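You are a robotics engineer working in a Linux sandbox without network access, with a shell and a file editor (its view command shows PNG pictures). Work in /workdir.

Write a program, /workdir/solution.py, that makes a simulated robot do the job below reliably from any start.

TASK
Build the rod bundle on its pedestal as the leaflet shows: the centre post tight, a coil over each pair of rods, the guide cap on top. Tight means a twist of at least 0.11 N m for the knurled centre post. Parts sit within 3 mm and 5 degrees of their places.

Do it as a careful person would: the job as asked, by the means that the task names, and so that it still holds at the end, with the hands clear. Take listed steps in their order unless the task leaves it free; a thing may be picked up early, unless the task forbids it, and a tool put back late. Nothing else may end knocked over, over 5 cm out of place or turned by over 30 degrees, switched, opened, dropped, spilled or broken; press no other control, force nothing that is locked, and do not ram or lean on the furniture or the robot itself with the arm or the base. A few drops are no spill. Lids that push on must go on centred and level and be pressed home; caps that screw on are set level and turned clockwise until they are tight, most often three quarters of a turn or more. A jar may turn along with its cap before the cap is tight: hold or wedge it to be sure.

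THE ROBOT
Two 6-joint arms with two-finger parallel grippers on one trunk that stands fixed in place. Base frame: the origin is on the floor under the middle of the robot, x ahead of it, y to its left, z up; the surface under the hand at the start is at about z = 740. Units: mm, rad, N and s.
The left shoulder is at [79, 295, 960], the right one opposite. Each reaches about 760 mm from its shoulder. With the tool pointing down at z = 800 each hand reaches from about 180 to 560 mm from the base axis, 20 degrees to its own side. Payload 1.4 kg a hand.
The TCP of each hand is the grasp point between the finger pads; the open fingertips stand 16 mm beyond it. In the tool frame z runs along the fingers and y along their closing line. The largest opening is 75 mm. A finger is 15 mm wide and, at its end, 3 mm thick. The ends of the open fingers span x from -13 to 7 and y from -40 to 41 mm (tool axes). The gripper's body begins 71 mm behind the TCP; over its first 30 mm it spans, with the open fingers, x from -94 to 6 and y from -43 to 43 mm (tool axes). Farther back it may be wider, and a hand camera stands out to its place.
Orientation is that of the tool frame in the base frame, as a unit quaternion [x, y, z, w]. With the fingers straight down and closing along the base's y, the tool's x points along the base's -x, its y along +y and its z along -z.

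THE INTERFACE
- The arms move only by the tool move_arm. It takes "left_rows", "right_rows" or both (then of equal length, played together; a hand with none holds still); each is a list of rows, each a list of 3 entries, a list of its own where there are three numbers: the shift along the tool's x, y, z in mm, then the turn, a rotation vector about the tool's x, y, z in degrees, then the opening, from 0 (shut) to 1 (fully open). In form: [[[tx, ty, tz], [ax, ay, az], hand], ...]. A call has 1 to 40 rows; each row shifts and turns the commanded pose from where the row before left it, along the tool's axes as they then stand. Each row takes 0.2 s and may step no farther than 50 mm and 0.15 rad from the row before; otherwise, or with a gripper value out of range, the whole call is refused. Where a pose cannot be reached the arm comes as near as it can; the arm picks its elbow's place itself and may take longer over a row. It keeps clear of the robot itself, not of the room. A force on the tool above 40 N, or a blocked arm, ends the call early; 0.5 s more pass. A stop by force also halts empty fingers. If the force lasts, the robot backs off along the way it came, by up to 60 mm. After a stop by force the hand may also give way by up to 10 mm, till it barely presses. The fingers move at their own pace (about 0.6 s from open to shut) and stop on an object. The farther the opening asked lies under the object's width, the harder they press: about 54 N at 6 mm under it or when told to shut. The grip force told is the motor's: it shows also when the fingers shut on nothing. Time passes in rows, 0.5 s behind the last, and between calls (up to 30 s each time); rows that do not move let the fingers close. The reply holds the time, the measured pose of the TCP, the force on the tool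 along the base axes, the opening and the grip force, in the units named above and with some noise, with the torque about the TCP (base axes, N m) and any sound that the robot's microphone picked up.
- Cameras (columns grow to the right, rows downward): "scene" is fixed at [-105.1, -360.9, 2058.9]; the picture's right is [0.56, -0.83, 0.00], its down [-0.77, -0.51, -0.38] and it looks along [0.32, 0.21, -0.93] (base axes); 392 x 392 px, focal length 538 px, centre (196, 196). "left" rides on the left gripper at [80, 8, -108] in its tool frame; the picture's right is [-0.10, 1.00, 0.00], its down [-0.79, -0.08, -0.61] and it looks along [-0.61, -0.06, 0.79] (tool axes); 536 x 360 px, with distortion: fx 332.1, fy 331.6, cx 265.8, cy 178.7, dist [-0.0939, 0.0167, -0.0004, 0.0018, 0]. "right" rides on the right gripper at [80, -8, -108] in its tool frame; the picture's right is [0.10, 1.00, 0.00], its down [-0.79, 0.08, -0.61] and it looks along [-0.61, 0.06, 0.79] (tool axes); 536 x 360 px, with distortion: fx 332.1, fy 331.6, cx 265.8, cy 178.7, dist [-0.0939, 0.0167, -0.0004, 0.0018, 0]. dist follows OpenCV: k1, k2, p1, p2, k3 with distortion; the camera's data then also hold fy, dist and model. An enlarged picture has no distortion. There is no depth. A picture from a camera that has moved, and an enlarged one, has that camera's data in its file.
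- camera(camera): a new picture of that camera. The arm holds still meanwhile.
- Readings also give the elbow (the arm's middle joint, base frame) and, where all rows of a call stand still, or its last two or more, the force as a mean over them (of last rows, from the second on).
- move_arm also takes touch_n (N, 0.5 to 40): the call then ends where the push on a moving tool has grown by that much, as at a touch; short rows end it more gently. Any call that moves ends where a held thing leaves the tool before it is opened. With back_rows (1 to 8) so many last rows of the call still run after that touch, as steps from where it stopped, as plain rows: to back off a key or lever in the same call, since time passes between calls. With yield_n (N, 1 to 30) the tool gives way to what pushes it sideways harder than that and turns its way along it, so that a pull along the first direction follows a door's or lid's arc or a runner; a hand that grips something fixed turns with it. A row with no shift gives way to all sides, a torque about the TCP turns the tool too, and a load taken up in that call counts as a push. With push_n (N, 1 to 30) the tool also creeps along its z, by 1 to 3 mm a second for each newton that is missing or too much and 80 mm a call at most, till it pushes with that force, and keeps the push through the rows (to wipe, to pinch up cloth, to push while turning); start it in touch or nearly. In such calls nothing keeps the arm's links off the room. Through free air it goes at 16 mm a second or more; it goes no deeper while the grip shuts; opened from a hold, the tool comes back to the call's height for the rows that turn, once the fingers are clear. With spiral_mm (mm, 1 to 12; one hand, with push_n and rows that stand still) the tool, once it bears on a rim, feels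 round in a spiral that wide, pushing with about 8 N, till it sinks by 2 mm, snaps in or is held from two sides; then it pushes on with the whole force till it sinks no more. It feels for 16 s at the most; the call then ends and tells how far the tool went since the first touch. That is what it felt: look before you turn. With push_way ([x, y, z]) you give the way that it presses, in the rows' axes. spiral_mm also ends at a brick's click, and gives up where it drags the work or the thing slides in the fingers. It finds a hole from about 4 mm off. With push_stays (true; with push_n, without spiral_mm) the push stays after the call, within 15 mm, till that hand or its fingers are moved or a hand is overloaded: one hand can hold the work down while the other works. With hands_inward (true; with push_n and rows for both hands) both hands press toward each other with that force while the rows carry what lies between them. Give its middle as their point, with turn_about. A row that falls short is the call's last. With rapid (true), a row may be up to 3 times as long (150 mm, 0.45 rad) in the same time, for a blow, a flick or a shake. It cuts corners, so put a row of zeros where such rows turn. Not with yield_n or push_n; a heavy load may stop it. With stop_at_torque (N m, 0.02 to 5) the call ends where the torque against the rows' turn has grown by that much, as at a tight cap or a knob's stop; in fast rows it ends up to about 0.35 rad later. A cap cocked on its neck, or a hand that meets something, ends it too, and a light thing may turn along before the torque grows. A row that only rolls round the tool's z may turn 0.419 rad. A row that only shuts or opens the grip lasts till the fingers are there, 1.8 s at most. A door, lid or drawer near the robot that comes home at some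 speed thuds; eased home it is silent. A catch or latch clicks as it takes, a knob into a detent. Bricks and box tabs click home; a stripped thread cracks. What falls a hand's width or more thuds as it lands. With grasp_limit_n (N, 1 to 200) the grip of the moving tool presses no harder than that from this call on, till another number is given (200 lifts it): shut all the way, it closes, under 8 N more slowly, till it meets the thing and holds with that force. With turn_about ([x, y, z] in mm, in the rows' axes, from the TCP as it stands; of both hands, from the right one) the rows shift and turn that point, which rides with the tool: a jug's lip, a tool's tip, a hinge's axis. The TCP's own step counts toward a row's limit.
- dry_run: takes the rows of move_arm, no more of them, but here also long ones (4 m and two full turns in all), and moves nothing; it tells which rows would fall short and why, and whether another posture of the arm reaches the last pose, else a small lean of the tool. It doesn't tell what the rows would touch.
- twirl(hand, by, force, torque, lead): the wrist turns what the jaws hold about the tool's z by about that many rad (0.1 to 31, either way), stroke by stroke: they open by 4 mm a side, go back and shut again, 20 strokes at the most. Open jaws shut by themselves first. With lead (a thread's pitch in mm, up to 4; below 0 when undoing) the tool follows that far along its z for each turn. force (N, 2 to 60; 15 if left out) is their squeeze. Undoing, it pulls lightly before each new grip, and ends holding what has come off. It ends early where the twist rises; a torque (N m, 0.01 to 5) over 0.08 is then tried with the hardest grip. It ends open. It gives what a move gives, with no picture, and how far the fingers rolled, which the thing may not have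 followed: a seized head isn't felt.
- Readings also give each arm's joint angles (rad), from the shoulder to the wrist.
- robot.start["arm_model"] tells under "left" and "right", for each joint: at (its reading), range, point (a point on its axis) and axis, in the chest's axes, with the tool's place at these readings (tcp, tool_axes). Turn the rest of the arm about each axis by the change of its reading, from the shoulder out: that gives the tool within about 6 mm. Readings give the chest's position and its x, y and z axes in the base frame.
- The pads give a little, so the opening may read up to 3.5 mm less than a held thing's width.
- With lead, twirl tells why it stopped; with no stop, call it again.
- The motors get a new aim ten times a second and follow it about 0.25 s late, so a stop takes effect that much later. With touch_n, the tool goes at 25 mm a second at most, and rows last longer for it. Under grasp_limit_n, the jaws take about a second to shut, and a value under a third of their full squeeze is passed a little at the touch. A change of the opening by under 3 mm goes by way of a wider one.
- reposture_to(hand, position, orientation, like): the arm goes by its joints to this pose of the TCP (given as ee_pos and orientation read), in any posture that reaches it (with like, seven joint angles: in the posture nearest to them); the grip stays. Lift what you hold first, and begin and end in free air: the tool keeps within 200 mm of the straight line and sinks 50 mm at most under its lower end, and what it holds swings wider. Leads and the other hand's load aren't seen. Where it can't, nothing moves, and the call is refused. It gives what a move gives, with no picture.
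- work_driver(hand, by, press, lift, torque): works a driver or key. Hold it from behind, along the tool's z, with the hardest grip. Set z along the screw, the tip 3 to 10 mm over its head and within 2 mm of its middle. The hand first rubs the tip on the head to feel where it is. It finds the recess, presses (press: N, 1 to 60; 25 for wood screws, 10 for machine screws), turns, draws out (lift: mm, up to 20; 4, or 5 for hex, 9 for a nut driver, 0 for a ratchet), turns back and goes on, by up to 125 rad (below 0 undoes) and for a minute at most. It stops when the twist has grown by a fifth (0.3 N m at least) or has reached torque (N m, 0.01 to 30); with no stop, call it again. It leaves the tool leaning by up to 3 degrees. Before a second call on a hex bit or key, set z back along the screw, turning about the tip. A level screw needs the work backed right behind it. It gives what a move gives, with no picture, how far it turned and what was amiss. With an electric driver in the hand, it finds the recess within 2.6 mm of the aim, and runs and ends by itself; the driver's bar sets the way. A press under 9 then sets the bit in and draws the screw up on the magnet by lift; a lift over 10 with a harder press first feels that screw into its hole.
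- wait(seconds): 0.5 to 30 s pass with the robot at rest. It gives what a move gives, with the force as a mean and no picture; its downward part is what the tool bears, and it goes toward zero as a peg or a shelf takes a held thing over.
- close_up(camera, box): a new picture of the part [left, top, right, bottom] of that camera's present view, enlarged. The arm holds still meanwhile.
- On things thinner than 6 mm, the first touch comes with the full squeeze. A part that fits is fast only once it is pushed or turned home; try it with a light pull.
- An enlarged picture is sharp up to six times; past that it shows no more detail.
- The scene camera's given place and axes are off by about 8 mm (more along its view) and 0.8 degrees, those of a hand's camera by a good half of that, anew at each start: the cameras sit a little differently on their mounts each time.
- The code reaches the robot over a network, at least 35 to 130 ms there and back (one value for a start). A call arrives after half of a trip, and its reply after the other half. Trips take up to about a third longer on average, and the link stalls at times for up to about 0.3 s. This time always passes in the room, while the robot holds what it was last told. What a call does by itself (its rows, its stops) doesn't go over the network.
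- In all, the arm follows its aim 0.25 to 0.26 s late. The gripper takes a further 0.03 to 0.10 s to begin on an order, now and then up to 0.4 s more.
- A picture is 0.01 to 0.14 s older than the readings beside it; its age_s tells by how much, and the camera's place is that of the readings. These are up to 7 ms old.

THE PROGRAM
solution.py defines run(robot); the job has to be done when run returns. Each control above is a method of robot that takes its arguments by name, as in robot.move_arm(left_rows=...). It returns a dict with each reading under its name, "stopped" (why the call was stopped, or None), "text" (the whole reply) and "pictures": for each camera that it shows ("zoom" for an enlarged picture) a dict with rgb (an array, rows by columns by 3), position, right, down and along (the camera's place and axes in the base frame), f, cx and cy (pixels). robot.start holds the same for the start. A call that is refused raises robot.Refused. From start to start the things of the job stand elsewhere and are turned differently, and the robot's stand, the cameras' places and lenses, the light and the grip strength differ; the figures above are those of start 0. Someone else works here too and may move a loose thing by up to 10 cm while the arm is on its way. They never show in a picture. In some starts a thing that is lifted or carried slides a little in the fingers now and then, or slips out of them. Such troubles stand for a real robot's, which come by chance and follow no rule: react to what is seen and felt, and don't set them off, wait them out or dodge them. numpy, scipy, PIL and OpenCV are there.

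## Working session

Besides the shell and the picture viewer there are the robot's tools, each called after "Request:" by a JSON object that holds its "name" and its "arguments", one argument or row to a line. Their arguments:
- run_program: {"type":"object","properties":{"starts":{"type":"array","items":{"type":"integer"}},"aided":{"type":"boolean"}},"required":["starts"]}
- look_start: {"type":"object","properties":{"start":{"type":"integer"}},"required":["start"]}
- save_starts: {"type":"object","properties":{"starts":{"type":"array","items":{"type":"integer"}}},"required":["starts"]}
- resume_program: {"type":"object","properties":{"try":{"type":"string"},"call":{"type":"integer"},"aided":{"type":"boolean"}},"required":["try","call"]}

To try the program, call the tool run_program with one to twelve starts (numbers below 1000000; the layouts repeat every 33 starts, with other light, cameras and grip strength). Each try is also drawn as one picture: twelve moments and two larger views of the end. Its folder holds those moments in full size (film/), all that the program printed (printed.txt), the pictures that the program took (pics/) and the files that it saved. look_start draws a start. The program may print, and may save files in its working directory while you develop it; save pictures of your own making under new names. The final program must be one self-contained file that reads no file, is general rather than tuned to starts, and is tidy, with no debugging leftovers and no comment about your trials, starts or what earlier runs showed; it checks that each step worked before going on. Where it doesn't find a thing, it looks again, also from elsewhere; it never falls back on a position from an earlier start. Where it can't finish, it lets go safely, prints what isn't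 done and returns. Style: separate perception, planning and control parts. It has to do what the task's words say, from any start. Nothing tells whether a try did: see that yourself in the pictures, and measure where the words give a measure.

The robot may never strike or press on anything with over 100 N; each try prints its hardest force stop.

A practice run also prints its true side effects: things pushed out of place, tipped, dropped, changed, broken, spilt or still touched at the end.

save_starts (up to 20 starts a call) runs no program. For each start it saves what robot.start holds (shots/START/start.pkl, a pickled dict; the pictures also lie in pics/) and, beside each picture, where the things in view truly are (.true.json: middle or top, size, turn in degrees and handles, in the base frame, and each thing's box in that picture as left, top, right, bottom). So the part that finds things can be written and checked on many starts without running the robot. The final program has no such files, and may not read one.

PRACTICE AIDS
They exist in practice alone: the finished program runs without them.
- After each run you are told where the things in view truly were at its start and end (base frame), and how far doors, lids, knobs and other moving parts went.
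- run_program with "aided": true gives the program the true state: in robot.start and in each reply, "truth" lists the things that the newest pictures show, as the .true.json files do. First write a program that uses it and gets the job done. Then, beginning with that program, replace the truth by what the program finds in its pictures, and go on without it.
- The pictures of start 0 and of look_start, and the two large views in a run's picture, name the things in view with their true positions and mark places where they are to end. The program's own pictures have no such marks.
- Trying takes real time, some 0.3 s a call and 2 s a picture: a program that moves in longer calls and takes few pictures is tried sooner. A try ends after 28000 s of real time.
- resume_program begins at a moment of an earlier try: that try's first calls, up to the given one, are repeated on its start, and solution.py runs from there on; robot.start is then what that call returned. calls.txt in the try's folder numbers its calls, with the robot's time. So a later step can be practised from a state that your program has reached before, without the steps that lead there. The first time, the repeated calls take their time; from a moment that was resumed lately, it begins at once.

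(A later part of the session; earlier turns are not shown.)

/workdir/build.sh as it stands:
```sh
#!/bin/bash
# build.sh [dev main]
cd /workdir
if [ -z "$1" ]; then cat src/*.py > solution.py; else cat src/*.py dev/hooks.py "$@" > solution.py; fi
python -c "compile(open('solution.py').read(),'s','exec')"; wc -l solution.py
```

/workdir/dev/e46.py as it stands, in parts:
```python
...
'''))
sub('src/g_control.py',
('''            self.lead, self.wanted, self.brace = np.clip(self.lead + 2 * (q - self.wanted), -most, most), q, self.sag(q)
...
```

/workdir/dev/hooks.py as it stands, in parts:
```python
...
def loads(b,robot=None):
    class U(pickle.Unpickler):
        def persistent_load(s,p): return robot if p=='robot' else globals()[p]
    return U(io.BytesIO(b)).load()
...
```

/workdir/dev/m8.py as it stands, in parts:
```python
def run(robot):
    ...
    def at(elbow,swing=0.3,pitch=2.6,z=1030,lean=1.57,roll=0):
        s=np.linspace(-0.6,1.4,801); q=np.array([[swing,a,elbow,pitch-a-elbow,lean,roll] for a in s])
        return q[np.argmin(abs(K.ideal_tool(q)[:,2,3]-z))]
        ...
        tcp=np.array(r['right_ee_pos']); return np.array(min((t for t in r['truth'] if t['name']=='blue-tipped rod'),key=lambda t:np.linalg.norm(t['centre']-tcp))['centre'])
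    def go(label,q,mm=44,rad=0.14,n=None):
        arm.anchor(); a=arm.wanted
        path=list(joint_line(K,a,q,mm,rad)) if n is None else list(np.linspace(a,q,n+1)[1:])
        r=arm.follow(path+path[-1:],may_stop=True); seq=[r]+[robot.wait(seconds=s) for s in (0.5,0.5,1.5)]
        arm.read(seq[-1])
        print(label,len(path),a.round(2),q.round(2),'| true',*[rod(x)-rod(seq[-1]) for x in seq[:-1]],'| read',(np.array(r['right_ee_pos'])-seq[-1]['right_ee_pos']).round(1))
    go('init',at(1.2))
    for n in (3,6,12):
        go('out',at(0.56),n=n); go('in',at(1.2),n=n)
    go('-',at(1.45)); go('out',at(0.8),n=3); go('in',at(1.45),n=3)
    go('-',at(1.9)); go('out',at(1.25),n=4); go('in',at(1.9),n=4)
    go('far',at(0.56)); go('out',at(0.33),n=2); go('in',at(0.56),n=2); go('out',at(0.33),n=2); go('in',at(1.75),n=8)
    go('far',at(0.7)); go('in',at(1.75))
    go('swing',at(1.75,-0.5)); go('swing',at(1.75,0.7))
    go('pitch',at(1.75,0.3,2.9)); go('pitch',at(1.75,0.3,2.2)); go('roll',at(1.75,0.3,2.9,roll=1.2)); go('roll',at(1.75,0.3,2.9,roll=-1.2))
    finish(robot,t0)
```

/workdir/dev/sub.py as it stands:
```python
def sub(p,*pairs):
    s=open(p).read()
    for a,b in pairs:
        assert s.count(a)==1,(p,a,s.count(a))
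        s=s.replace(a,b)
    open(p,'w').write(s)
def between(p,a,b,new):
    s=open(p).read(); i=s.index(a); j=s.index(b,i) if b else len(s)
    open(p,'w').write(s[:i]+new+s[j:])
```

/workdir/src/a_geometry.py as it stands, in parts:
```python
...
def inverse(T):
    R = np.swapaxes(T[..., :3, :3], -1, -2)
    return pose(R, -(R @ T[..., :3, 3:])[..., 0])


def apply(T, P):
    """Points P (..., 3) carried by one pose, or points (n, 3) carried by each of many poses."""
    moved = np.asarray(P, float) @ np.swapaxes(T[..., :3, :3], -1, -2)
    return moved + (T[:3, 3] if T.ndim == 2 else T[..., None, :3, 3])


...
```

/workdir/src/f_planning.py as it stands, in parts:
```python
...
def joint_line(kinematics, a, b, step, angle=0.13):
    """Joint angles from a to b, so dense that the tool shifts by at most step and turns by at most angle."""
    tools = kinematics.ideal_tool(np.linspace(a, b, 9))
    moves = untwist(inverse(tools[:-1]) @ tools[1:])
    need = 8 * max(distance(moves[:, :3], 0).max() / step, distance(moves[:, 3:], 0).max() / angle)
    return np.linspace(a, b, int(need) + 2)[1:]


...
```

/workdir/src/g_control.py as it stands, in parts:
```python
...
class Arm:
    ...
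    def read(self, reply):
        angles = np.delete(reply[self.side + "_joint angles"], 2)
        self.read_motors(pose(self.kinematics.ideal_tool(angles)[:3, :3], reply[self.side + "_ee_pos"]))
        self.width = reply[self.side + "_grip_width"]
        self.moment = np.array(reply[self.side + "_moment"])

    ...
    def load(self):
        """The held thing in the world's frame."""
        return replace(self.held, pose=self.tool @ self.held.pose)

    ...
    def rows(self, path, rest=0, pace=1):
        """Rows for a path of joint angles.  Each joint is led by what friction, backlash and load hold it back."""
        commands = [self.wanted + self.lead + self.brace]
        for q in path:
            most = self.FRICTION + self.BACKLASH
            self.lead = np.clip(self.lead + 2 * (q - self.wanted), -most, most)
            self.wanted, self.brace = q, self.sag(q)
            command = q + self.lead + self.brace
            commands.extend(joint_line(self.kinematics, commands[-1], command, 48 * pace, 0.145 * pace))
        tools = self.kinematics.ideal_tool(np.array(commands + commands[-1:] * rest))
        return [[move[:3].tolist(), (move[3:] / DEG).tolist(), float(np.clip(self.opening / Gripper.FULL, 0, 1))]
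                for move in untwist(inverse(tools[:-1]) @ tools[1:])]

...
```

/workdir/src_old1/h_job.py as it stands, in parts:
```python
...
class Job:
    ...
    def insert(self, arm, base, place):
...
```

Request:
{"name": "resume_program", "arguments": {
  "try": "033_start63",
  "call": 239,
  "aided": true
}}

```text
start 63: the program ran to its end; ended at 578 s after 120 calls; force stops 0; side effects: rods rod is still touched; picture: runs/036_start63/film.png
truly, at the start (base frame, mm): rod collar middle [457.0, -342.0, 780.0], turned 119.0 degrees; blue-tipped rod middle [486.0, 112.0, 810.0], turned -90.0 degrees; blue-tipped rod middle [486.0, 74.0, 810.0], turned -90.0 degrees; blue-tipped rod middle [486.0, 36.0, 810.0], turned -90.0 degrees; blue-tipped rod middle [486.0, -2.0, 810.0], turned -90.0 degrees; blue-tipped rod middle [530.0, 112.0, 810.0], turned -90.0 degrees; blue-tipped rod middle [530.0, 74.0, 810.0], turned -90.0 degrees; blue-tipped rod middle [530.0, 36.0, 810.0], turned -90.0 degrees; blue-tipped rod middle [530.0, -2.0, 810.0], turned -90.0 degrees; tied copper coil middle [333.0, 145.0, 757.0], turned 137.0 degrees; tied copper coil middle [384.0, -36.0, 762.0], turned 116.0 degrees; tied copper coil middle [575.0, 91.0, 762.0], turned 57.0 degrees; tied copper coil middle [425.0, 207.0, 757.0], turned -53.0 degrees; guide cap middle [494.0, -535.0, 761.0], turned 95.0 degrees; knurled centre post middle [367.0, -480.0, 772.0], turned 15.0 degrees; rod board middle [480.0, 55.0, 753.0], turned -90.0 degrees
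truly, at the end (base frame, mm): rod collar middle [480.0, -160.0, 805.0], turned -180.0 degrees; blue-tipped rod middle [508.0, -150.0, 846.0], turned -100.0 degrees; blue-tipped rod middle [338.0, -268.0, 1010.0], turned -34.0 degrees; blue-tipped rod middle [508.0, -169.0, 846.0], turned 168.0 degrees; blue-tipped rod middle [490.0, -188.0, 846.0], turned -88.0 degrees; blue-tipped rod middle [530.0, 112.0, 810.0], turned -90.0 degrees; blue-tipped rod middle [530.0, 74.0, 810.0], turned -90.0 degrees; blue-tipped rod middle [530.0, 36.0, 810.0], turned -90.0 degrees; blue-tipped rod middle [470.0, -188.0, 846.0], turned -103.0 degrees; tied copper coil middle [333.0, 145.0, 757.0], turned 137.0 degrees; tied copper coil middle [384.0, -36.0, 762.0], turned 116.0 degrees; tied copper coil middle [575.0, 91.0, 762.0], turned 57.0 degrees; guide cap middle [494.0, -535.0, 761.0], turned 95.0 degrees; knurled centre post middle [480.0, -160.0, 858.0], turned 62.0 degrees; setting pedestal middle [480.0, -160.0, 761.0], turned -90.0 degrees; collar board middle [503.0, -401.0, 749.0], turned -89.0 degrees
[0.3  0.66 0.76 1.17 1.57 0.  ] [0.3  0.2  1.45 0.95 1.57 0.  ] | true [ 0.  0. -1.] [0. 0. 0.] [0. 0. 0.] | read [-0.2 -0.1 -0.4]
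- 3 [0.3  0.2  1.48 0.94 1.57 0.  ] [ 0.3  -0.26  1.9   0.96  1.57  0.  ] | true [1. 0. 1.] [0. 0. 1.] [0. 0. 1.] | read [0.2 0.  0.3]
out 4 [ 0.3  -0.26  1.89  0.95  1.56 -0.  ] [0.3  0.36 1.25 0.99 1.57 0.  ] | true [0. 0. 0.] [0. 0. 0.] [0. 0. 0.] | read [-0.2 -0.1 -0.2]
in 4 [ 0.3   0.35  1.27  1.    1.57 -0.  ] [ 0.3  -0.26  1.9   0.96  1.57  0.  ] | true [0. 0. 0.] [0. 0. 0.] [0. 0. 0.] | read [0.2 0.  0.2]
far 7 [ 0.3  -0.26  1.9   0.94  1.57 -0.  ] [0.3  0.79 0.56 1.25 1.57 0.  ] | true [ 9.  3. 20.] [0. 0. 0.] [0. 0. 0.] | read [ 0.4 -0.1  2.7]
out 2 [0.31 0.79 0.58 1.26 1.58 0.  ] [0.3  0.91 0.33 1.36 1.57 0.  ] | true [10.  3. 28.] [4. 1. 9.] [0. 0. 0.] | read [-3.8 -1.  -2.6]
in 2 [0.3  0.95 0.29 1.38 1.57 0.  ] [0.3  0.79 0.56 1.25 1.57 0.  ] | true [-12.  -4. -34.] [ -5.  -2. -12.] [0. 0. 0.] | read [ 2.8  1.  -3.2]
out 2 [ 0.3   0.73  0.59  1.21  1.57 -0.  ] [0.3  0.91 0.33 1.36 1.57 0.  ] | true [0. 0. 7.] [0. 0. 0.] [0. 0. 0.] | read [-1.2 -0.8  3.7]
in 8 [ 0.3   0.96  0.24  1.41  1.57 -0.  ] [ 0.3  -0.08  1.75  0.93  1.57  0.  ] | true [-25.  -8. -39.] [-5. -1. -7.] [-1.  0.  0.] | read [1.9 0.6 0. ]
far 5 [ 0.3  -0.06  1.76  0.92  1.57 -0.  ] [0.3  0.71 0.7  1.19 1.57 0.  ] | true [ 7.  2. 16.] [0. 0. 0.] [0. 0. 0.] | read [1.1 0.7 2.8]
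in 5 [0.3  0.73 0.63 1.25 1.58 0.  ] [ 0.3  -0.08  1.75  0.93  1.57  0.  ] | true [-3.  0. -5.] [0. 0. 0.] [0. 0. 0.] | read [-0.2  0.2 -0.3]
swing 7 [ 0.29 -0.09  1.79  0.9   1.56 -0.01] [-0.5  -0.08  1.75  0.93  1.57  0.  ] | true [-1.  0.  0.] [0. 0. 0.] [0. 0. 0.] | read [-0.3 -0.1 -0.2]
swing 10 [-0.5  -0.08  1.73  0.94  1.57  0.02] [ 0.7  -0.08  1.75  0.93  1.57  0.  ] | true [0. 0. 0.] [0. 0. 0.] [0. 0. 0.] | read [0.1 0.1 0.1]
pitch 4 [ 0.72 -0.1   1.77  0.92  1.58 -0.01] [ 0.3  -0.15  1.75  1.3   1.57  0.  ] | true [0. 0. 0.] [0. 0. 0.] [0. 0. 0.] | read [-0.1  0.  -0.3]
pitch 6 [ 0.29 -0.15  1.75  1.3   1.56  0.01] [0.3  0.12 1.75 0.33 1.57 0.  ] | true [0. 0. 0.] [0. 0. 0.] [0. 0. 0.] | read [0.1 0.  0.1]
roll 10 [ 0.3   0.13  1.73  0.35  1.57 -0.  ] [ 0.3  -0.12  1.75  1.27  1.57  1.2 ] | true [0. 0. 0.] [0. 0. 0.] [0. 0. 0.] | read [0.1 0.  0.1]
roll 18 [ 0.3  -0.13  1.77  1.25  1.58  1.19] [ 0.3  -0.12  1.75  1.27  1.57 -1.2 ] | true [0. 0. 0.] [0. 0. 0.] [0. 0. 0.] | read [-0.1 -0.1 -0.1]
real 213 sim 578.3 calls 359 {'move_arm': 86, 'close_up': 2, 'wait': 125}
```

```bash
cd /workdir; head -12 runs/036_start63/printed.txt; grep -n "margin(" src/*.py
```

```text
init 2 [ 0.3   0.3   1.34  1.06  1.5  -0.19] [0.3  0.39 1.2  1.01 1.57 0.  ] | true [ 0. -1.  0.] [ 0. -1.  0.] [ 0. -1.  0.] | read [ 0.  -0.2 -0.2]
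out 3 [ 0.3   0.4   1.19  1.02  1.57 -0.  ] [0.3  0.79 0.56 1.25 1.57 0.  ] | true [10.  3. 25.] [1. 0. 0.] [1. 0. 0.] | read [-1.  0.  0.]
in 3 [ 0.3   0.82  0.53  1.28  1.57 -0.  ] [0.3  0.39 1.2  1.01 1.57 0.  ] | true [-13.  -3. -27.] [-1.  0. -1.] [ 0.  0. -1.] | read [ 2.3  1.  -0.7]
out 6 [0.3  0.36 1.23 0.97 1.57 0.  ] [0.3  0.79 0.56 1.25 1.57 0.  ] | true [10.  3. 27.] [0. 0. 0.] [0. 0. 0.] | read [-2.5 -1.  -2.7]
in 6 [0.3  0.84 0.46 1.32 1.57 0.  ] [0.3  0.39 1.2  1.01 1.57 0.  ] | true [-18.  -6. -29.] [0. 0. 0.] [0. 0. 0.] | read [-2.2 -0.3 -4.5]
out 12 [ 0.3   0.39  1.23  0.98  1.56 -0.  ] [0.3  0.79 0.56 1.25 1.57 0.  ] | true [ 6.  2. 14.] [0. 0. 0.] [0. 0. 0.] | read [0.8 0.3 2.9]
in 12 [ 0.3   0.82  0.46  1.31  1.56 -0.  ] [0.3  0.39 1.2  1.01 1.57 0.  ] | true [0. 0. 0.] [0. 0. 0.] [0. 0. 0.] | read [0.1 0.  0. ]
- 2 [ 0.3   0.39  1.21  0.99  1.58 -0.  ] [0.3  0.2  1.45 0.95 1.57 0.  ] | true [0. 0. 0.] [0. 0. 0.] [0. 0. 0.] | read [0.1 0.  0.2]
out 3 [ 0.3   0.19  1.46  0.94  1.57 -0.  ] [0.3  0.65 0.8  1.15 1.57 0.  ] | true [0. 0. 0.] [0. 0. 0.] [0. 0. 0.] | read [0.1 0.2 0.5]
in 3 [0.3  0.66 0.76 1.17 1.57 0.  ] [0.3  0.2  1.45 0.95 1.57 0.  ] | true [ 0.  0. -1.] [0. 0. 0.] [0. 0. 0.] | read [-0.2 -0.1 -0.4]
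- 3 [0.3  0.2  1.48 0.94 1.57 0.  ] [ 0.3  -0.26  1.9   0.96  1.57  0.  ] | true [1. 0. 1.] [0. 0. 1.] [0. 0. 1.] | read [0.2 0.  0.3]
out 4 [ 0.3  -0.26  1.89  0.95  1.56 -0.  ] [0.3  0.36 1.25 0.99 1.57 0.  ] | true [0. 0. 0.] [0. 0. 0.] [0. 0. 0.] | read [-0.2 -0.1 -0.2]
src/c_robot.py:81:    def margin(self, q):
src/f_planning.py:177:    in_reach = np.cumprod((arm.kinematics.margin(q) > 0.03) | (heights == 0))
src/f_planning.py:210:            good = np.cumprod((kinematics.margin(path) > min(0.03, kinematics.margin(q))) & (gaps(path) > floor)).sum()
src/f_planning.py:260:    good = np.flatnonzero(kinematics.margin(q) > 0.12)
src/f_planning.py:388:    margin = arm.kinematics.margin(q).min(0)
src/f_planning.py:462:    return q[np.argmax(kinematics.margin(q) > 0.05)]
src/f_planning.py:571:        tools = shift(-way * (part.shape.size + 20)) @ hands[arm.kinematics.margin(arm.kinematics.joints(hands)) > 0]
src/f_planning.py:587:                costs[good] += np.where(free & (arm.kinematics.margin(q) > 0.05), 0, 60)
```

```bash
cd /workdir && cat > dev/q27.py <<'E'
exec(open('/workdir/dev/lib.py').read())
n,job=loads(open('runs/033_start63/job_239.pkl','rb').read(),None)
start,log=pickle.load(open('runs/036_start63/log.pkl','rb'))
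arm=job.arms[1]; K=arm.kinematics; ref=None
for i,(n,k,r) in enumerate(log):
    if i<15 or 'right_ee_pos' not in r: continue
    arm.read(r)
    tcp=np.array(r['right_ee_pos']); c=np.array(min((t for t in r['truth'] if t['name']=='blue-tipped rod'),key=lambda t:np.linalg.norm(t['centre']-tcp))['centre'])
    if ref is None:
        if k.get('seconds')==1.5: ref=apply(inverse(arm.tool),c)
        continue
    if i<85: print(i,n,k.get('seconds',''),r['t'],arm.motors,'true-model',c-apply(arm.tool,ref),'F',np.array(r['right_wrist_force']))
E
python dev/q27.py
```

```text
20 move_arm  425.5 [ 0.3   0.82  0.52  1.28  1.57 -0.  ] true-model [ 8.8   1.12 21.94] F [7.9 2.6 2.3]
21 wait 0.5 426.6 [ 0.3   0.81  0.54  1.27  1.57 -0.  ] true-model [-1.17 -2.21 -2.45] F [7.1 2.9 2.4]
22 wait 0.5 427.7 [ 0.3   0.81  0.54  1.27  1.57 -0.  ] true-model [-1.17 -2.21 -2.45] F [7.3 1.7 3.2]
23 wait 1.5 429.8 [ 0.3   0.82  0.53  1.28  1.57 -0.  ] true-model [-2.17 -2.22 -3.04] F [6.6 2.9 3.1]
24 move_arm  431.1 [0.3  0.36 1.25 0.95 1.57 0.  ] true-model [-14.97  -5.39 -25.32] F [-0.5 -0.4 -2.7]
25 wait 0.5 432.2 [0.3  0.36 1.24 0.97 1.57 0.  ] true-model [-0.35 -1.57 -0.18] F [-4.2 -1.2 -4. ]
26 wait 0.5 433.3 [0.3  0.36 1.24 0.97 1.57 0.  ] true-model [ 0.65 -1.57 -0.28] F [-2.9 -0.2 -3.1]
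27 wait 1.5 435.4 [0.3  0.36 1.23 0.97 1.57 0.  ] true-model [ 0.53 -1.61  0.42] F [-2.9 -0.9 -3.5]
28 move_arm  437.4 [0.3  0.84 0.47 1.33 1.57 0.  ] true-model [ 9.38  0.4  26.26] F [-3.7 -0.1 -1.9]
29 wait 0.5 438.4 [0.3  0.83 0.47 1.32 1.57 0.  ] true-model [-3.32 -3.5  -3.01] F [3.1 1.3 2.4]
30 wait 0.5 439.5 [0.3  0.83 0.47 1.32 1.57 0.  ] true-model [-3.32 -3.5  -2.91] F [4.2 1.  1.9]
31 wait 1.5 441.6 [0.3  0.84 0.46 1.32 1.57 0.  ] true-model [-3.4  -3.53 -3.39] F [2.5 0.6 2.2]
32 move_arm  443.6 [ 0.3   0.39  1.24  0.98  1.56 -0.  ] true-model [-16.24  -6.32 -24.98] F [-2.3  0.1 -3.9]
33 wait 0.5 444.6 [ 0.29  0.39  1.23  0.98  1.56 -0.  ] true-model [-0.52 -0.71  0.05] F [-1.1  0.5 -3.5]
34 wait 0.5 445.7 [ 0.29  0.39  1.23  0.98  1.56 -0.  ] true-model [-0.55 -0.72 -0.15] F [-1.8 -0.3 -3.4]
35 wait 1.5 447.8 [ 0.29  0.39  1.23  0.98  1.56 -0.  ] true-model [-0.78 -0.76 -0.8 ] F [-1.1  0.4 -3.5]
36 move_arm  450.9 [0.3  0.82 0.45 1.31 1.57 0.  ] true-model [ 1.42 -1.53  8.13] F [3.7 1.2 2.6]
37 wait 0.5 452.0 [ 0.3   0.83  0.45  1.32  1.57 -0.  ] true-model [-3.72 -3.25 -3.19] F [3.7 0.6 2.7]
38 wait 0.5 453.1 [ 0.3   0.82  0.45  1.32  1.57 -0.  ] true-model [-3.61 -3.21 -2.57] F [3.7 1.4 2.1]
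39 wait 1.5 455.1 [ 0.3   0.82  0.46  1.31  1.57 -0.  ] true-model [-3.53 -3.18 -2.4 ] F [3.5 0.4 2.3]
40 move_arm  458.3 [ 0.31  0.39  1.21  0.99  1.58 -0.  ] true-model [-0.36 -1.27 -0.48] F [4.5 1.2 2.2]
41 wait 0.5 459.4 [ 0.31  0.39  1.21  0.99  1.58 -0.  ] true-model [-0.36 -1.27 -0.48] F [4.5 0.6 1.4]
42 wait 0.5 460.4 [ 0.31  0.39  1.21  0.99  1.58 -0.  ] true-model [-0.36 -1.27 -0.48] F [4.1 0.7 1.9]
43 wait 1.5 462.5 [ 0.31  0.39  1.21  0.99  1.58 -0.  ] true-model [-0.26 -1.27 -0.48] F [3.9 0.5 0.6]
44 move_arm  463.7 [ 0.3   0.19  1.46  0.94  1.57 -0.  ] true-model [-0.56 -0.16 -0.37] F [3.3 0.8 1.3]
45 wait 0.5 464.8 [ 0.3   0.19  1.46  0.94  1.57 -0.  ] true-model [-0.56 -0.16 -0.26] F [3.5 1.  1.2]
46 wait 0.5 465.8 [ 0.3   0.19  1.46  0.94  1.57 -0.  ] true-model [-0.47 -0.13 -0.26] F [3.5 1.7 1.1]
47 wait 1.5 467.9 [ 0.3   0.2   1.46  0.94  1.57 -0.  ] true-model [-0.55 -0.15 -0.63] F [2.5 1.1 0.8]
48 move_arm  469.3 [0.3  0.66 0.76 1.17 1.57 0.  ] true-model [-1.04 -2.2  -0.92] F [-2.   0.3  0.8]
49 wait 0.5 470.3 [0.3  0.66 0.76 1.17 1.57 0.  ] true-model [-0.84 -2.12 -0.3 ] F [0.5 1.4 2.2]
50 wait 0.5 471.4 [0.3  0.66 0.76 1.17 1.57 0.  ] true-model [-0.82 -2.11 -0.15] F [1.2 1.  1.8]
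51 wait 1.5 473.5 [0.3  0.66 0.76 1.17 1.57 0.  ] true-model [-0.88 -2.11 -0.29] F [1.2 1.3 2.4]
52 move_arm  474.9 [ 0.3   0.2   1.49  0.93  1.57 -0.  ] true-model [-0.8  -0.11 -0.84] F [ 0.2 -0.3 -2.8]
53 wait 0.5 475.9 [ 0.3   0.2   1.48  0.94  1.57 -0.  ] true-model [-1.02 -0.18 -0.18] F [-0.5 -0.5 -2.3]
54 wait 0.5 477.0 [ 0.3   0.2   1.49  0.93  1.57 -0.  ] true-model [-0.94 -0.16 -0.03] F [ 0.2 -0.2 -2.6]
55 wait 1.5 479.1 [ 0.3   0.2   1.48  0.94  1.57 -0.  ] true-model [-1.17 -0.23 -0.47] F [ 0.   0.6 -2.7]
56 move_arm  480.4 [ 0.29 -0.26  1.89  0.95  1.56 -0.  ] true-model [-0.48  1.09  0.99] F [2.4 1.2 1.4]
57 wait 0.5 481.5 [ 0.29 -0.26  1.89  0.95  1.56 -0.  ] true-model [-1.39  1.12  1.12] F [1.9 0.2 0.8]
58 wait 0.5 482.6 [ 0.29 -0.26  1.89  0.95  1.56 -0.  ] true-model [-1.23  1.17  1.25] F [2.5 0.5 1.7]
59 wait 1.5 484.7 [ 0.29 -0.26  1.89  0.95  1.56 -0.  ] true-model [-1.2   1.18  0.  ] F [1.7 0.6 0.8]
60 move_arm  486.2 [ 0.3   0.35  1.27  1.    1.57 -0.  ] true-model [-1.25 -0.5  -0.56] F [-4.9 -2.4 -2.6]
61 wait 0.5 487.3 [0.3  0.35 1.27 1.   1.57 0.  ] true-model [-1.2  -0.62 -0.66] F [-3.9 -0.8 -2.3]
62 wait 0.5 488.4 [0.3  0.35 1.27 1.   1.57 0.  ] true-model [-1.32 -0.67 -0.66] F [-3.1 -1.1 -2.6]
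63 wait 1.5 490.4 [0.3  0.35 1.27 1.   1.57 0.  ] true-model [-1.32 -0.67 -0.26] F [-4.1 -2.4 -2.4]
64 move_arm  492.0 [ 0.3  -0.26  1.9   0.94  1.57 -0.  ] true-model [-1.33  2.88  0.58] F [1.1 0.2 1.6]
65 wait 0.5 493.1 [ 0.3  -0.26  1.9   0.94  1.57 -0.  ] true-model [-1.33  2.88  0.58] F [3.2 0.6 2.2]
66 wait 0.5 494.1 [ 0.3  -0.26  1.9   0.94  1.57 -0.  ] true-model [-1.21  2.8   0.68] F [1.9 0.5 1.8]
67 wait 1.5 496.2 [ 0.3  -0.27  1.9   0.94  1.57 -0.  ] true-model [-1.12  2.83  0.78] F [1.8 0.5 1.4]
68 move_arm  498.4 [0.31 0.8  0.57 1.26 1.58 0.01] true-model [ 5.85  1.33 15.28] F [6.2 2.7 4.4]
69 wait 0.5 499.4 [0.31 0.79 0.58 1.26 1.58 0.01] true-model [-2.66 -1.69 -1.66] F [4.9 1.1 3.3]
70 wait 0.5 500.5 [0.31 0.8  0.57 1.26 1.58 0.01] true-model [-2.75 -1.72 -2.13] F [4.7 1.8 2.5]
71 wait 1.5 502.6 [0.31 0.79 0.58 1.25 1.58 0.01] true-model [-2.56 -1.69 -1.45] F [5.8 1.3 3. ]
72 move_arm  503.8 [0.3  0.93 0.34 1.37 1.57 0.  ] true-model [ 8.   -0.12 25.58] F [2.7 0.7 0.7]
73 wait 0.5 504.9 [0.3  0.93 0.32 1.36 1.57 0.  ] true-model [-2.64 -3.61  2.2 ] F [ 4.4  2.4 -0.3]
74 wait 0.5 505.9 [0.3  0.95 0.29 1.38 1.57 0.  ] true-model [-6.11 -4.29 -4.98] F [3.9 1.6 1. ]
75 wait 1.5 508.0 [0.3  0.95 0.29 1.38 1.57 0.  ] true-model [-5.99 -4.16 -4.4 ] F [ 3.9  2.4 -0.2]
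76 move_arm  509.1 [ 0.3   0.74  0.58  1.21  1.57 -0.  ] true-model [-17.48  -8.08 -31.95] F [-8.5 -2.2 -6.2]
77 wait 0.5 510.2 [ 0.3   0.72  0.6   1.21  1.57 -0.  ] true-model [ -6.78  -4.93 -10.56] F [-10.7  -2.6  -6. ]
78 wait 0.5 511.3 [ 0.3   0.73  0.59  1.22  1.57 -0.  ] true-model [-2.68 -3.24 -1.68] F [-8.9 -2.  -5.7]
79 wait 1.5 513.4 [ 0.3   0.73  0.59  1.21  1.57 -0.  ] true-model [-2.62 -3.22 -1.19] F [-9.  -2.6 -6.4]
80 move_arm  514.5 [ 0.3   0.91  0.33  1.36  1.57 -0.  ] true-model [ 3.35 -1.46  5.13] F [-3.4 -1.4  0.8]
81 wait 0.5 515.6 [ 0.3   0.96  0.24  1.41  1.57 -0.  ] true-model [ 2.38 -1.99  1.71] F [-1.6 -1.5  0.9]
82 wait 0.5 516.7 [ 0.3   0.96  0.24  1.41  1.57 -0.  ] true-model [ 2.41 -2.1   1.8 ] F [-0.6 -1.   0.2]
83 wait 1.5 518.8 [ 0.3   0.96  0.24  1.41  1.57 -0.  ] true-model [ 2.44 -2.22  1.9 ] F [-2.1 -0.4  0.2]
84 move_arm  521.2 [ 0.3  -0.07  1.77  0.91  1.57  0.  ] true-model [-28.49  -7.31 -39.12] F [-0.6 -0.8 -4.1]
```

```bash
cd /workdir && sed -n 140,470p src/f_planning.py
```

```text
                             for piece in thing.pieces()
                             if distance(view.eye, piece).min() < reach and piece[:, 2].max() > height + 1
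                             and apply(inverse(view.camera), piece)[:, 2].min() > 20])


def gap_to_table(spheres):
    """The big spheres also keep over the flat things that lie on the table."""
    radii = spheres[..., 3]
    return (spheres[..., 2] - TABLE_Z - radii - np.where(radii > 10, 15, 0)).min(-1)


def carried(T, spheres):
    """Spheres (n, 4) at each of the poses T."""
    centres = apply(T, spheres[:, :3])
    return np.concatenate([centres, np.broadcast_to(spheres[:, 3:], centres.shape[:-1] + (1,))], -1)


def hand_spheres(arm, q, opening, load=None):
    """Spheres for the hand, the forearm and a load (a thing in the tool's frame) at joint angles q."""
    spheres = arm.gripper.spheres(opening)
    if load is not None:
        spheres = np.vstack([spheres, load.shape.spheres(load.pose)])
    return np.concatenate([carried(arm.kinematics.tool(q), spheres), arm_spheres(arm.kinematics, q)], -2)


def hand_clearance(scene, arm, q, opening=0.0):
    """The room that a hand has on its way.  It keeps well over the table, where things may have been moved."""
    spheres = hand_spheres(arm, q, max(opening, arm.opening, arm.width), arm.held)
    return np.minimum(scene.gap_to_things(spheres), 0.3 * gap_to_table(spheres))


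def height_to_clear(scene, arm, opening):
    """How far a hand has to rise to be free of things, also while its fingers go to another opening."""
    heights = np.arange(0, 131, 10.0)
    q = arm.kinematics.joints(rise(heights) @ arm.tool)
    gaps = np.min([scene.gap_to_things(hand_spheres(arm, q, wide, arm.held))
                   for wide in np.linspace(arm.width, opening, 5)], axis=0)
    in_reach = np.cumprod((arm.kinematics.margin(q) > 0.03) | (heights == 0))
    return heights[np.argmax(np.where(in_reach, np.minimum(gaps, 3), -np.inf))]


def joint_line(kinematics, a, b, step, angle=0.13):
    """Joint angles from a to b, so dense that the tool shifts by at most step and turns by at most angle."""
    tools = kinematics.ideal_tool(np.linspace(a, b, 9))
    moves = untwist(inverse(tools[:-1]) @ tools[1:])
    need = 8 * max(distance(moves[:, :3], 0).max() / step, distance(moves[:, 3:], 0).max() / angle)
    return np.linspace(a, b, int(need) + 2)[1:]


def tool_line(kinematics, a, b, step):
    """Joint angles that take the tool straight from pose a to pose b."""
    move = untwist(inverse(a) @ b)
    count = int(max(np.linalg.norm(move[:3]) / step, np.linalg.norm(move[3:]) / 0.1)) + 1
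    return kinematics.joints(a @ twist(np.outer(np.arange(1, count + 1) / count, move)))


def plan_route(scene, arm, goal, wanted=18.0):
    """Corners of a free route in joint space.  At each end it may go up, or first sideways and then up."""
    kinematics = arm.kinematics

    def gaps(q):
        return hand_clearance(scene, arm, q)

    def exits(q, floor):
        """Ways out of one end, as (length, joint angles along the way)."""
        tool, found = kinematics.tool(q), []
        for aside in np.vstack([np.zeros(3), circle(65, (0, 0, 0), 8)]):
            moved = shift(aside) @ tool
            path = np.vstack([q, tool_line(kinematics, tool, moved, 9),
                              tool_line(kinematics, moved, rise(199.0) @ moved, 12.5)])
            good = np.cumprod((kinematics.margin(path) > min(0.03, kinematics.margin(q))) & (gaps(path) > floor)).sum()
            for up in (0, 2, 4, 6, 9, 12, 16):
                if len(path) - 16 + up <= good:
                    found.append((1.5 * np.linalg.norm(aside) + 12.5 * up, path[:len(path) - 16 + up]))
        return found or [(0.0, q[None])]

    ends = [min(wanted, gap) for gap in gaps(np.array([arm.joints, goal]))]

    def shortfall(a, b, step):
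        path = joint_line(kinematics, a, b, step, step / 120)
        places = kinematics.tool(path)[:, :3, 3]
        need = np.min([gap - 1.5 + 0.15 * distance(places, kinematics.tool(q)[:3, 3])
                       for gap, q in zip(ends, (arm.joints, goal))], axis=0)
        return (np.minimum(need, wanted) - gaps(path)).max()

    if shortfall(arm.joints, goal, 10) <= 0:
        return [goal[None]]
    outs, ins = exits(arm.joints, ends[0] - 2.5), exits(goal, ends[1] - 2.5)
    pairs = sorted(((a + b, out, into) for a, out in outs for b, into in ins), key=lambda pair: pair[0])
    best = (np.inf, None)
    for via in ([], [arm.raised((arm.joints[0] + goal[0]) / 2)]):
        for _, out, into in pairs[:40] + pairs[40::max(1, len(pairs) // 80)]:
            corners = [out[-1], *via, into[-1]]
            if max(shortfall(a, b, 35) for a, b in zip(corners, corners[1:])) < best[0]:
                lack = max(shortfall(a, b, 10) for a, b in zip(corners, corners[1:]))
                best = min(best, (lack, [out, *[q[None] for q in via], into[-1:], into[::-1]]), key=lambda b: b[0])
                if lack <= 0:
                    return best[1]
    if best[0] > wanted - 6:
        raise Setback("no free route")
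    return best[1]


def paced(scene, arm, path):
    """A path with shorter steps where it comes near things, as the arm strays from it at speed."""
    gaps = scene.gap_to_things(hand_spheres(arm, np.array(path), max(arm.opening, arm.width), arm.held))
    steps = np.interp([gaps[i:i + 3].min() for i in range(len(path) - 1)], (10, 28), (16, 50))
    return np.vstack([joint_line(arm.kinematics, a, b, step, step / 300) for a, b, step in zip(path, path[1:], steps)])


def viewpoints(scene, arm, point, ranges, gap=25.0):
    """Joint angles from which the hand's camera sees a point past the fingers, and the ways it then looks."""
    kinematics = arm.kinematics
    heading = np.arctan2(*(point - kinematics.base)[1::-1])
    yaw, pitch, across, up, reach = grid(np.arange(-75, 76, 25), np.arange(-30, 41, 14), (-0.25, 0, 0.25),
                                         (-0.12, -0.3), ranges)
    hands = hand_down(heading + yaw * DEG, pitch * DEG)
    seen = apply(arm.mount, unit(np.c_[across, up, 1 + 0 * up]) * reach[:, None])
    tools = pose(hands[:, :3, :3], point - np.einsum("nij,nj->ni", hands[:, :3, :3], seen))
    q = kinematics.joints(tools)
    good = np.flatnonzero(kinematics.margin(q) > 0.12)
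    eyes = (tools[good] @ arm.mount)[:, :3, 3]
    sight = np.linspace(eyes, point, 16, axis=1)[:, :-3]
    open_view = scene.gaps_at(sight, [thing for thing in scene.things if thing.shape is not LEAFLET]).min(1) > 5
    good, eyes = good[open_view], eyes[open_view]
    free = np.concatenate([hand_clearance(scene, arm, part, Gripper.FULL) > gap for part in np.array_split(q[good], 8)])
    return q[good[free]], unit(point - eyes[free])


def spread_out(q, count):
    """So many of these joint angles, as unlike as can be, in the order of the wrist's roll."""
    if not len(q):
        return q
    scaled = q / (q.std(0) + 0.1)
    chosen = [int(np.argmax(distance(scaled, scaled.mean(0))))]
    while len(chosen) < min(count, len(q)):
        chosen.append(int(np.argmax(distance(scaled[:, None], scaled[chosen]).min(1))))
    return q[sorted(chosen, key=lambda i: q[i, 5])]


LIFT = 45.0    # the hand comes down on a part from this height, and lifts it as far
HOVER = 22.0   # the gap under a part when it is lined up with its seat
RELEASE = 6.0  # how much wider than a part the fingers open to let it go
STROKE_STEP = 7  # degrees between the poses of a stroke
RELAY = 3.0    # the cost of setting a part down on its way
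RUN_UP = 7.0   # how far before a part the fingers come down to push it
DRAW = 90.0    # how far a rod is drawn out from under something


@dataclass(eq=False)
class Seat:
    """Where a part is to go: a place in the frame of a base, or of the world where there is no base."""

    shape: Shape
    base: Thing
    place: np.ndarray
    entry: float = 0.0   # how far above the place the part first meets what it goes into or onto
    drops: tuple = (0,)  # how far it may be left to slide home by itself
    rods: tuple = ()     # the rods that it slides over
    part: Thing = None

    @property
    def pose(self):
        return self.place if self.base is None else self.base.pose @ self.place

    @property
    def mouth(self):
        """Where the middle of the part's underside is when it first meets the seat."""
        return apply(self.pose, self.shape.foot + UP * self.entry)

    def height(self, part):
        """How far the underside of a part is above where it is to be."""
        return (apply(part.pose, self.shape.foot) - apply(self.pose, self.shape.foot))[2]

    def depth(self, part):
        """How far a part has gone in."""
        return self.entry - self.height(part)

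    @property
    def inside(self):
        """The depth at which a part has found the seat.  On the table, it only has to come down."""
        return 5.0 if self.entry else -3.0

    @property
    def offset(self):
        """How far the part lies aside, along the seat's axes."""
        return apply(inverse(self.pose), self.part.pose[:3, 3]) * (1, 1, 0)

    @property
    def skew(self):
        """How far the part is turned about the upright."""
        return untwist(inverse(self.pose) @ self.part.pose)[5]

    @property
    def measured(self):
        """Whether the part has been seen in the seat, and sharply enough to tell how it sits."""
        return self.part.score > 0 and (self.shape is not COIL or self.part.cov[5, 5] < (0.75 * DEG) ** 2)

    def doubt(self):
        """Forgets how the part was seen to sit."""
        self.part.pose = self.pose if self.shape.limits else self.part.pose
        self.part.cov, self.part.score = spread(self.pose, *self.shape.play, self.pose), 0.0

    def clear_height(self, drop):
        """How far above its place at the seat the hand goes when it has let go."""
        return max(self.entry + HOVER + 3, drop + LIFT)


def plan_seats(scene, arms, shape):
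    """The seats for the parts of one kind, in the order in which they are best filled."""
    pedestal, socket = scene.fitted(PEDESTAL)[0], rise(PEDESTAL.SOCKET_HEIGHT + COLLAR.DISC)
    if shape is COLLAR:
        return [Seat(COLLAR, pedestal, socket, COLLAR.FOOT)]
    collar, rods = scene.fitted(COLLAR)[0], scene.fitted(ROD)
    if shape is POST:
        return [Seat(POST, collar, rise(COLLAR.HUB + POST.THREAD), COLLAR.STUD - COLLAR.HUB - POST.THREAD)]
    if shape is ROD:
        stock = np.mean([rod.middle for rod in scene.loose(ROD) or [collar]], axis=0)
        shoulder = min((arm.kinematics.base for arm in arms), key=lambda base: distance(base, stock))
        seats = [Seat(ROD, collar, shift(hole - UP * COLLAR.DEPTH), COLLAR.DEPTH, (0, 8)) for hole in HOLES]
        return sorted(seats, key=lambda seat: -distance(seat.pose[:3, 3], shoulder))
    # The collar has some play in its socket, so the loose parts go by the middle of that play.
    square = inverse(collar.pose) @ pedestal.pose @ socket
    tips, top = ROD.LENGTH - COLLAR.DEPTH, COLLAR.HUB + POST.LENGTH
    if shape is CAP:
        return [Seat(CAP, collar, square @ rise(top + CAP.DISC), tips - top, rods=rods)]
    seats = [Seat(COIL, collar, square @ Q @ shift((PAIR_RADIUS, 0, COIL.HALF)), tips, range(0, 73, 8))
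             for Q in QUARTERS]
    for seat in seats:
        seat.rods = sorted(rods, key=lambda rod: distance(rod.middle, seat.pose[:3, 3]))[:2]
    return sorted(seats, key=lambda seat: seat.pose[:3, 3] @ (-1, 0.3, 0))


@dataclass
class Grasp:
    cost: float
    arm: "Arm"
    frame: np.ndarray  # of the tool, in the part's frame
    width: float
    opening: float


def working_costs(scene, arm, tools, heights, opening, part=None):
    """What it costs to work at each tool pose and straight above it; infinite without reach or room."""
    _, first, same = np.unique(np.rint(tools[:, :3] * (300, 300, 300, 3)).reshape(-1, 12) + 0.0, axis=0,
                               return_index=True, return_inverse=True)
    tools, costs = tools[first], np.full(len(first), np.inf)
    q = arm.kinematics.joints(rise(heights)[:, None] @ tools)
    margin = arm.kinematics.margin(q).min(0)
    good = np.flatnonzero((margin > 0.07) & (tools[:, 2, 2] < 0.1))
    spheres = hand_spheres(arm, q[:, good], opening)
    room, tight = scene.gap_to_things(spheres, [part]).min(0), gap_to_table(spheres).min(0)
    if part is not None:
        tight = np.minimum(tight, (part.distance(spheres[..., :3]) - spheres[..., 3]).min((0, 2)))
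    lean = angle_between(tools[good, :3, 2], -UP)
    cost = (0.22 / margin[good]) ** 2 + 10 / np.maximum(room, 0.1) + 2 / np.maximum(tight, 0.1) + (lean / 0.8) ** 2
    costs[good] = np.where((room > 1.2) & (tight > 0.8), cost + arm.reluctance(q[-1, good]), np.inf)
    return costs[same.ravel()]


def sight_costs(scene, arm, tools, point, part=None):
    """What it costs that the camera, at each tool pose, sees a point badly or not at all."""
    cameras = tools @ arm.mount
    seen = apply(inverse(cameras), [point])[:, 0]
    gaps = scene.sight_gaps(cameras[:, :3, 3], [point], [part])[:, 0]
    upward = -seen[:, 1] / seen[:, 2]
    return np.interp(upward, (0.25, 0.43, 0.47, 0.51, 0.55), (0, 0.8, 2, 5, 20)) + 0.4 * np.clip(6 - gaps, 0, 8)


def seating_costs(scene, arm, seat, frames, width):
    """Costs for each way to hold a part, each like turn of its seat, and each drop."""
    tools = (seat.pose @ seat.shape.alike @ frames[:, None]).reshape(-1, 4, 4)
    costs = np.stack([working_costs(scene, arm, tools, np.array([drop, seat.clear_height(drop)]), width + RELEASE)
                      + (drop / 30) ** 2 for drop in seat.drops], -1)
    good = np.isfinite(costs).any(1)
    lever = distance(apply(tools[good], [-np.array(Kinematics.TCP)])[:, 0, :2], seat.mouth[:2])
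    costs[good] += (sight_costs(scene, arm, rise(seat.entry) @ tools[good], seat.mouth) + (lever / 60) ** 2)[:, None]
    return costs.reshape(len(frames), len(seat.shape.alike), -1)


def all_grasps(arms, shape):
    return [Grasp(grip.cost, arm, frame, grip.width, Gripper.FULL)
            for arm in arms for grip in shape.grips for frame in grip.frames()]


def batches(grasps):
    """Grasps in groups of the same arm and width, each with its frames."""
    for arm, width in {(grasp.arm, grasp.width): None for grasp in grasps}:
        batch = [grasp for grasp in grasps if grasp.arm is arm and grasp.width == width]
        yield arm, width, batch, np.array([grasp.frame for grasp in batch])


def that_take(scene, grasps, part):
    """Those of the grasps that can take a part as it lies, with the cost of that added."""
    found = []
    for arm, width, batch, frames in batches([] if scene.is_covered(part) else grasps):
        openings = np.minimum(width + np.array([24, 16, 10]), Gripper.FULL)
        costs = np.array([working_costs(scene, arm, part.pose @ frames, np.array([0, 20, LIFT]), opening, part)
                          + 12 / (opening - width) for opening in openings])
        found += [replace(grasp, cost=grasp.cost + cost.min(), opening=openings[np.argmin(cost)])
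                  for grasp, cost in zip(batch, costs.T) if np.isfinite(cost.min())]
    return found


def that_seat(scene, grasps, seat):
    """Those of the grasps that can bring a part to a seat, with the cost of that added."""
    found = []
    for arm, width, batch, frames in batches(grasps):
        costs = seating_costs(scene, arm, seat, frames, width).min((1, 2))
        found += [replace(grasp, cost=grasp.cost + cost) for grasp, cost in zip(batch, costs) if np.isfinite(cost)]
    return found


def cheapest(grasps):
    return min(grasps, key=lambda grasp: grasp.cost, default=Grasp(np.inf, None, None, 0, 0))


def plan_hover(grasp, part):
    """Joint angles from which the hand comes down on a part: over all of it, if that is within reach."""
    goal, kinematics = part.pose @ grasp.frame, grasp.arm.kinematics
    over = apply(part.pose, part.shape.corners)[:, 2].max() + 18 - apply(goal, PAD)[2]
    q = kinematics.joints(rise(np.linspace(max(over, LIFT), LIFT, 4)) @ goal)
    return q[np.argmax(kinematics.margin(q) > 0.05)]


def plan_seating(scene, arm, seat):
    """The held part, described in that like turn which suits the seat best; the drop; and their cost."""
    costs = seating_costs(scene, arm, seat, inverse(arm.held.pose)[None], arm.width)[0]
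    best, drop = np.unravel_index(np.argmin(costs), costs.shape)
    alike = seat.shape.alike[best]
    both = np.kron(np.eye(2), alike[:3, :3])
```

```bash
cd /workdir && cp -r src src_old10 && python - <<'E'
import sys; sys.path.insert(0,'dev')
from sub import *
sub('src/f_planning.py',('''def tool_line(kinematics, a, b, step):''','''def elbow_line(a, b):
    """Joint angles from a to b, the denser the straighter the elbow: if that is quick there, the hand strays far."""
    return np.linspace(a, b, int(abs(1 / a[2] - 1 / b[2]) / 0.1) + 2)[1:]


def tool_line(kinematics, a, b, step):'''))
sub('src/g_control.py',('''            commands.extend(joint_line(self.kinematics, commands[-1], command, 48 * pace, 0.145 * pace))
''','''            for step in joint_line(self.kinematics, commands[-1], command, 48 * pace, 0.145 * pace):
                commands.extend(elbow_line(commands[-1], step))
'''))
sub('dev/m8.py',("""    for n in (3,6,12):
        go('out',at(0.56),n=n); go('in',at(1.2),n=n)
    go('-',at(1.45)); go('out',at(0.8),n=3); go('in',at(1.45),n=3)
    go('-',at(1.9)); go('out',at(1.25),n=4); go('in',at(1.9),n=4)
""","""    for n in (3,6):
        go('out',at(0.56),n=n); go('in',at(1.2),n=n)
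"""),("""    go('swing',at(1.75,-0.5)); go('swing',at(1.75,0.7))
    go('pitch',at(1.75,0.3,2.9)); go('pitch',at(1.75,0.3,2.2)); go('roll',at(1.75,0.3,2.9,roll=1.2)); go('roll',at(1.75,0.3,2.9,roll=-1.2))
""","""    go('far',at(0.45)); go('in',at(0.6)); go('far',at(0.45)); go('in',at(0.9))
"""),("seq=[r]+[robot.wait(seconds=s) for s in (0.5,0.5,1.5)]","seq=[r]+[robot.wait(seconds=s) for s in (0.5,1.0)]"),("print(label,len(path),","print(label,len(robot.log[-3][1]['right_rows']),"))
E
./build.sh dev/m8.py
cat > dev/q28.py <<'E'
import pickle,sys,numpy as np
np.set_printoptions(precision=2,suppress=True,linewidth=220)
for run in sys.argv[1:]:
    start,log=pickle.load(open(run+'/log.pkl','rb')); e=[]; c=[]
    for n,k,r in log:
        if n=='move_arm':
            s='left' if 'left_rows' in k else 'right'
            e.append(r[s+'_joint angles'][3])
            if k.get('grasp_limit_n')==200: c.append(e[-1])
    e=np.array(e); print(run,len(e),[(t,int((e<t).sum())) for t in (0.4,0.5,0.6,0.75,0.9)],np.array(c))
E
python dev/q28.py runs/03[0-3]_*
```

```text
2958 solution.py
runs/030_start71 103 [(0.4, 0), (0.5, 0), (0.6, 1), (0.75, 1), (0.9, 2)] [2.07 1.19]
runs/030_start84 356 [(0.4, 0), (0.5, 1), (0.6, 3), (0.75, 10), (0.9, 32)] [1.59 1.87 1.16 1.76 1.51 1.95 1.78 1.96 1.56 1.59 1.8  2.04 1.62 0.98 1.49 1.7  2.62]
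runs/030_start91 373 [(0.4, 1), (0.5, 2), (0.6, 4), (0.75, 14), (0.9, 76)] [2.24 1.68 0.85 1.07 0.89 2.03 1.02 1.16 1.14 1.21 1.53 2.   1.09 2.84 1.   1.48]
runs/031_start71 377 [(0.4, 0), (0.5, 1), (0.6, 10), (0.75, 19), (0.9, 43)] [1.2  1.19 1.14 1.21 1.08 2.3  2.13 1.68 1.49 1.19 1.28 0.58 1.72]
runs/032_start42 455 [(0.4, 1), (0.5, 2), (0.6, 5), (0.75, 16), (0.9, 107)] [2.38 1.78 1.45 0.88 1.48 1.79 1.71 1.94 1.07 1.14 1.18 1.44 2.17 2.62 1.15 0.95 1.53 1.07 1.93 1.47 1.15]
runs/033_start49 380 [(0.4, 2), (0.5, 3), (0.6, 8), (0.75, 27), (0.9, 58)] [1.96 2.4  0.9  1.46 1.44 1.52 1.65 1.4  1.4  1.18 1.35 2.34 0.71 1.9  1.23 2.01]
runs/033_start54 408 [(0.4, 0), (0.5, 0), (0.6, 6), (0.75, 20), (0.9, 55)] [2.27 1.32 1.06 0.97 0.97 2.   2.02 1.25 1.25 1.2  1.38 0.9  0.8  1.89 1.81 1.12]
runs/033_start63 571 [(0.4, 3), (0.5, 3), (0.6, 10), (0.75, 21), (0.9, 53)] [1.59 1.87 1.2  0.87 0.99 0.96 2.03 0.56 0.93 1.24 1.05 1.84]
```

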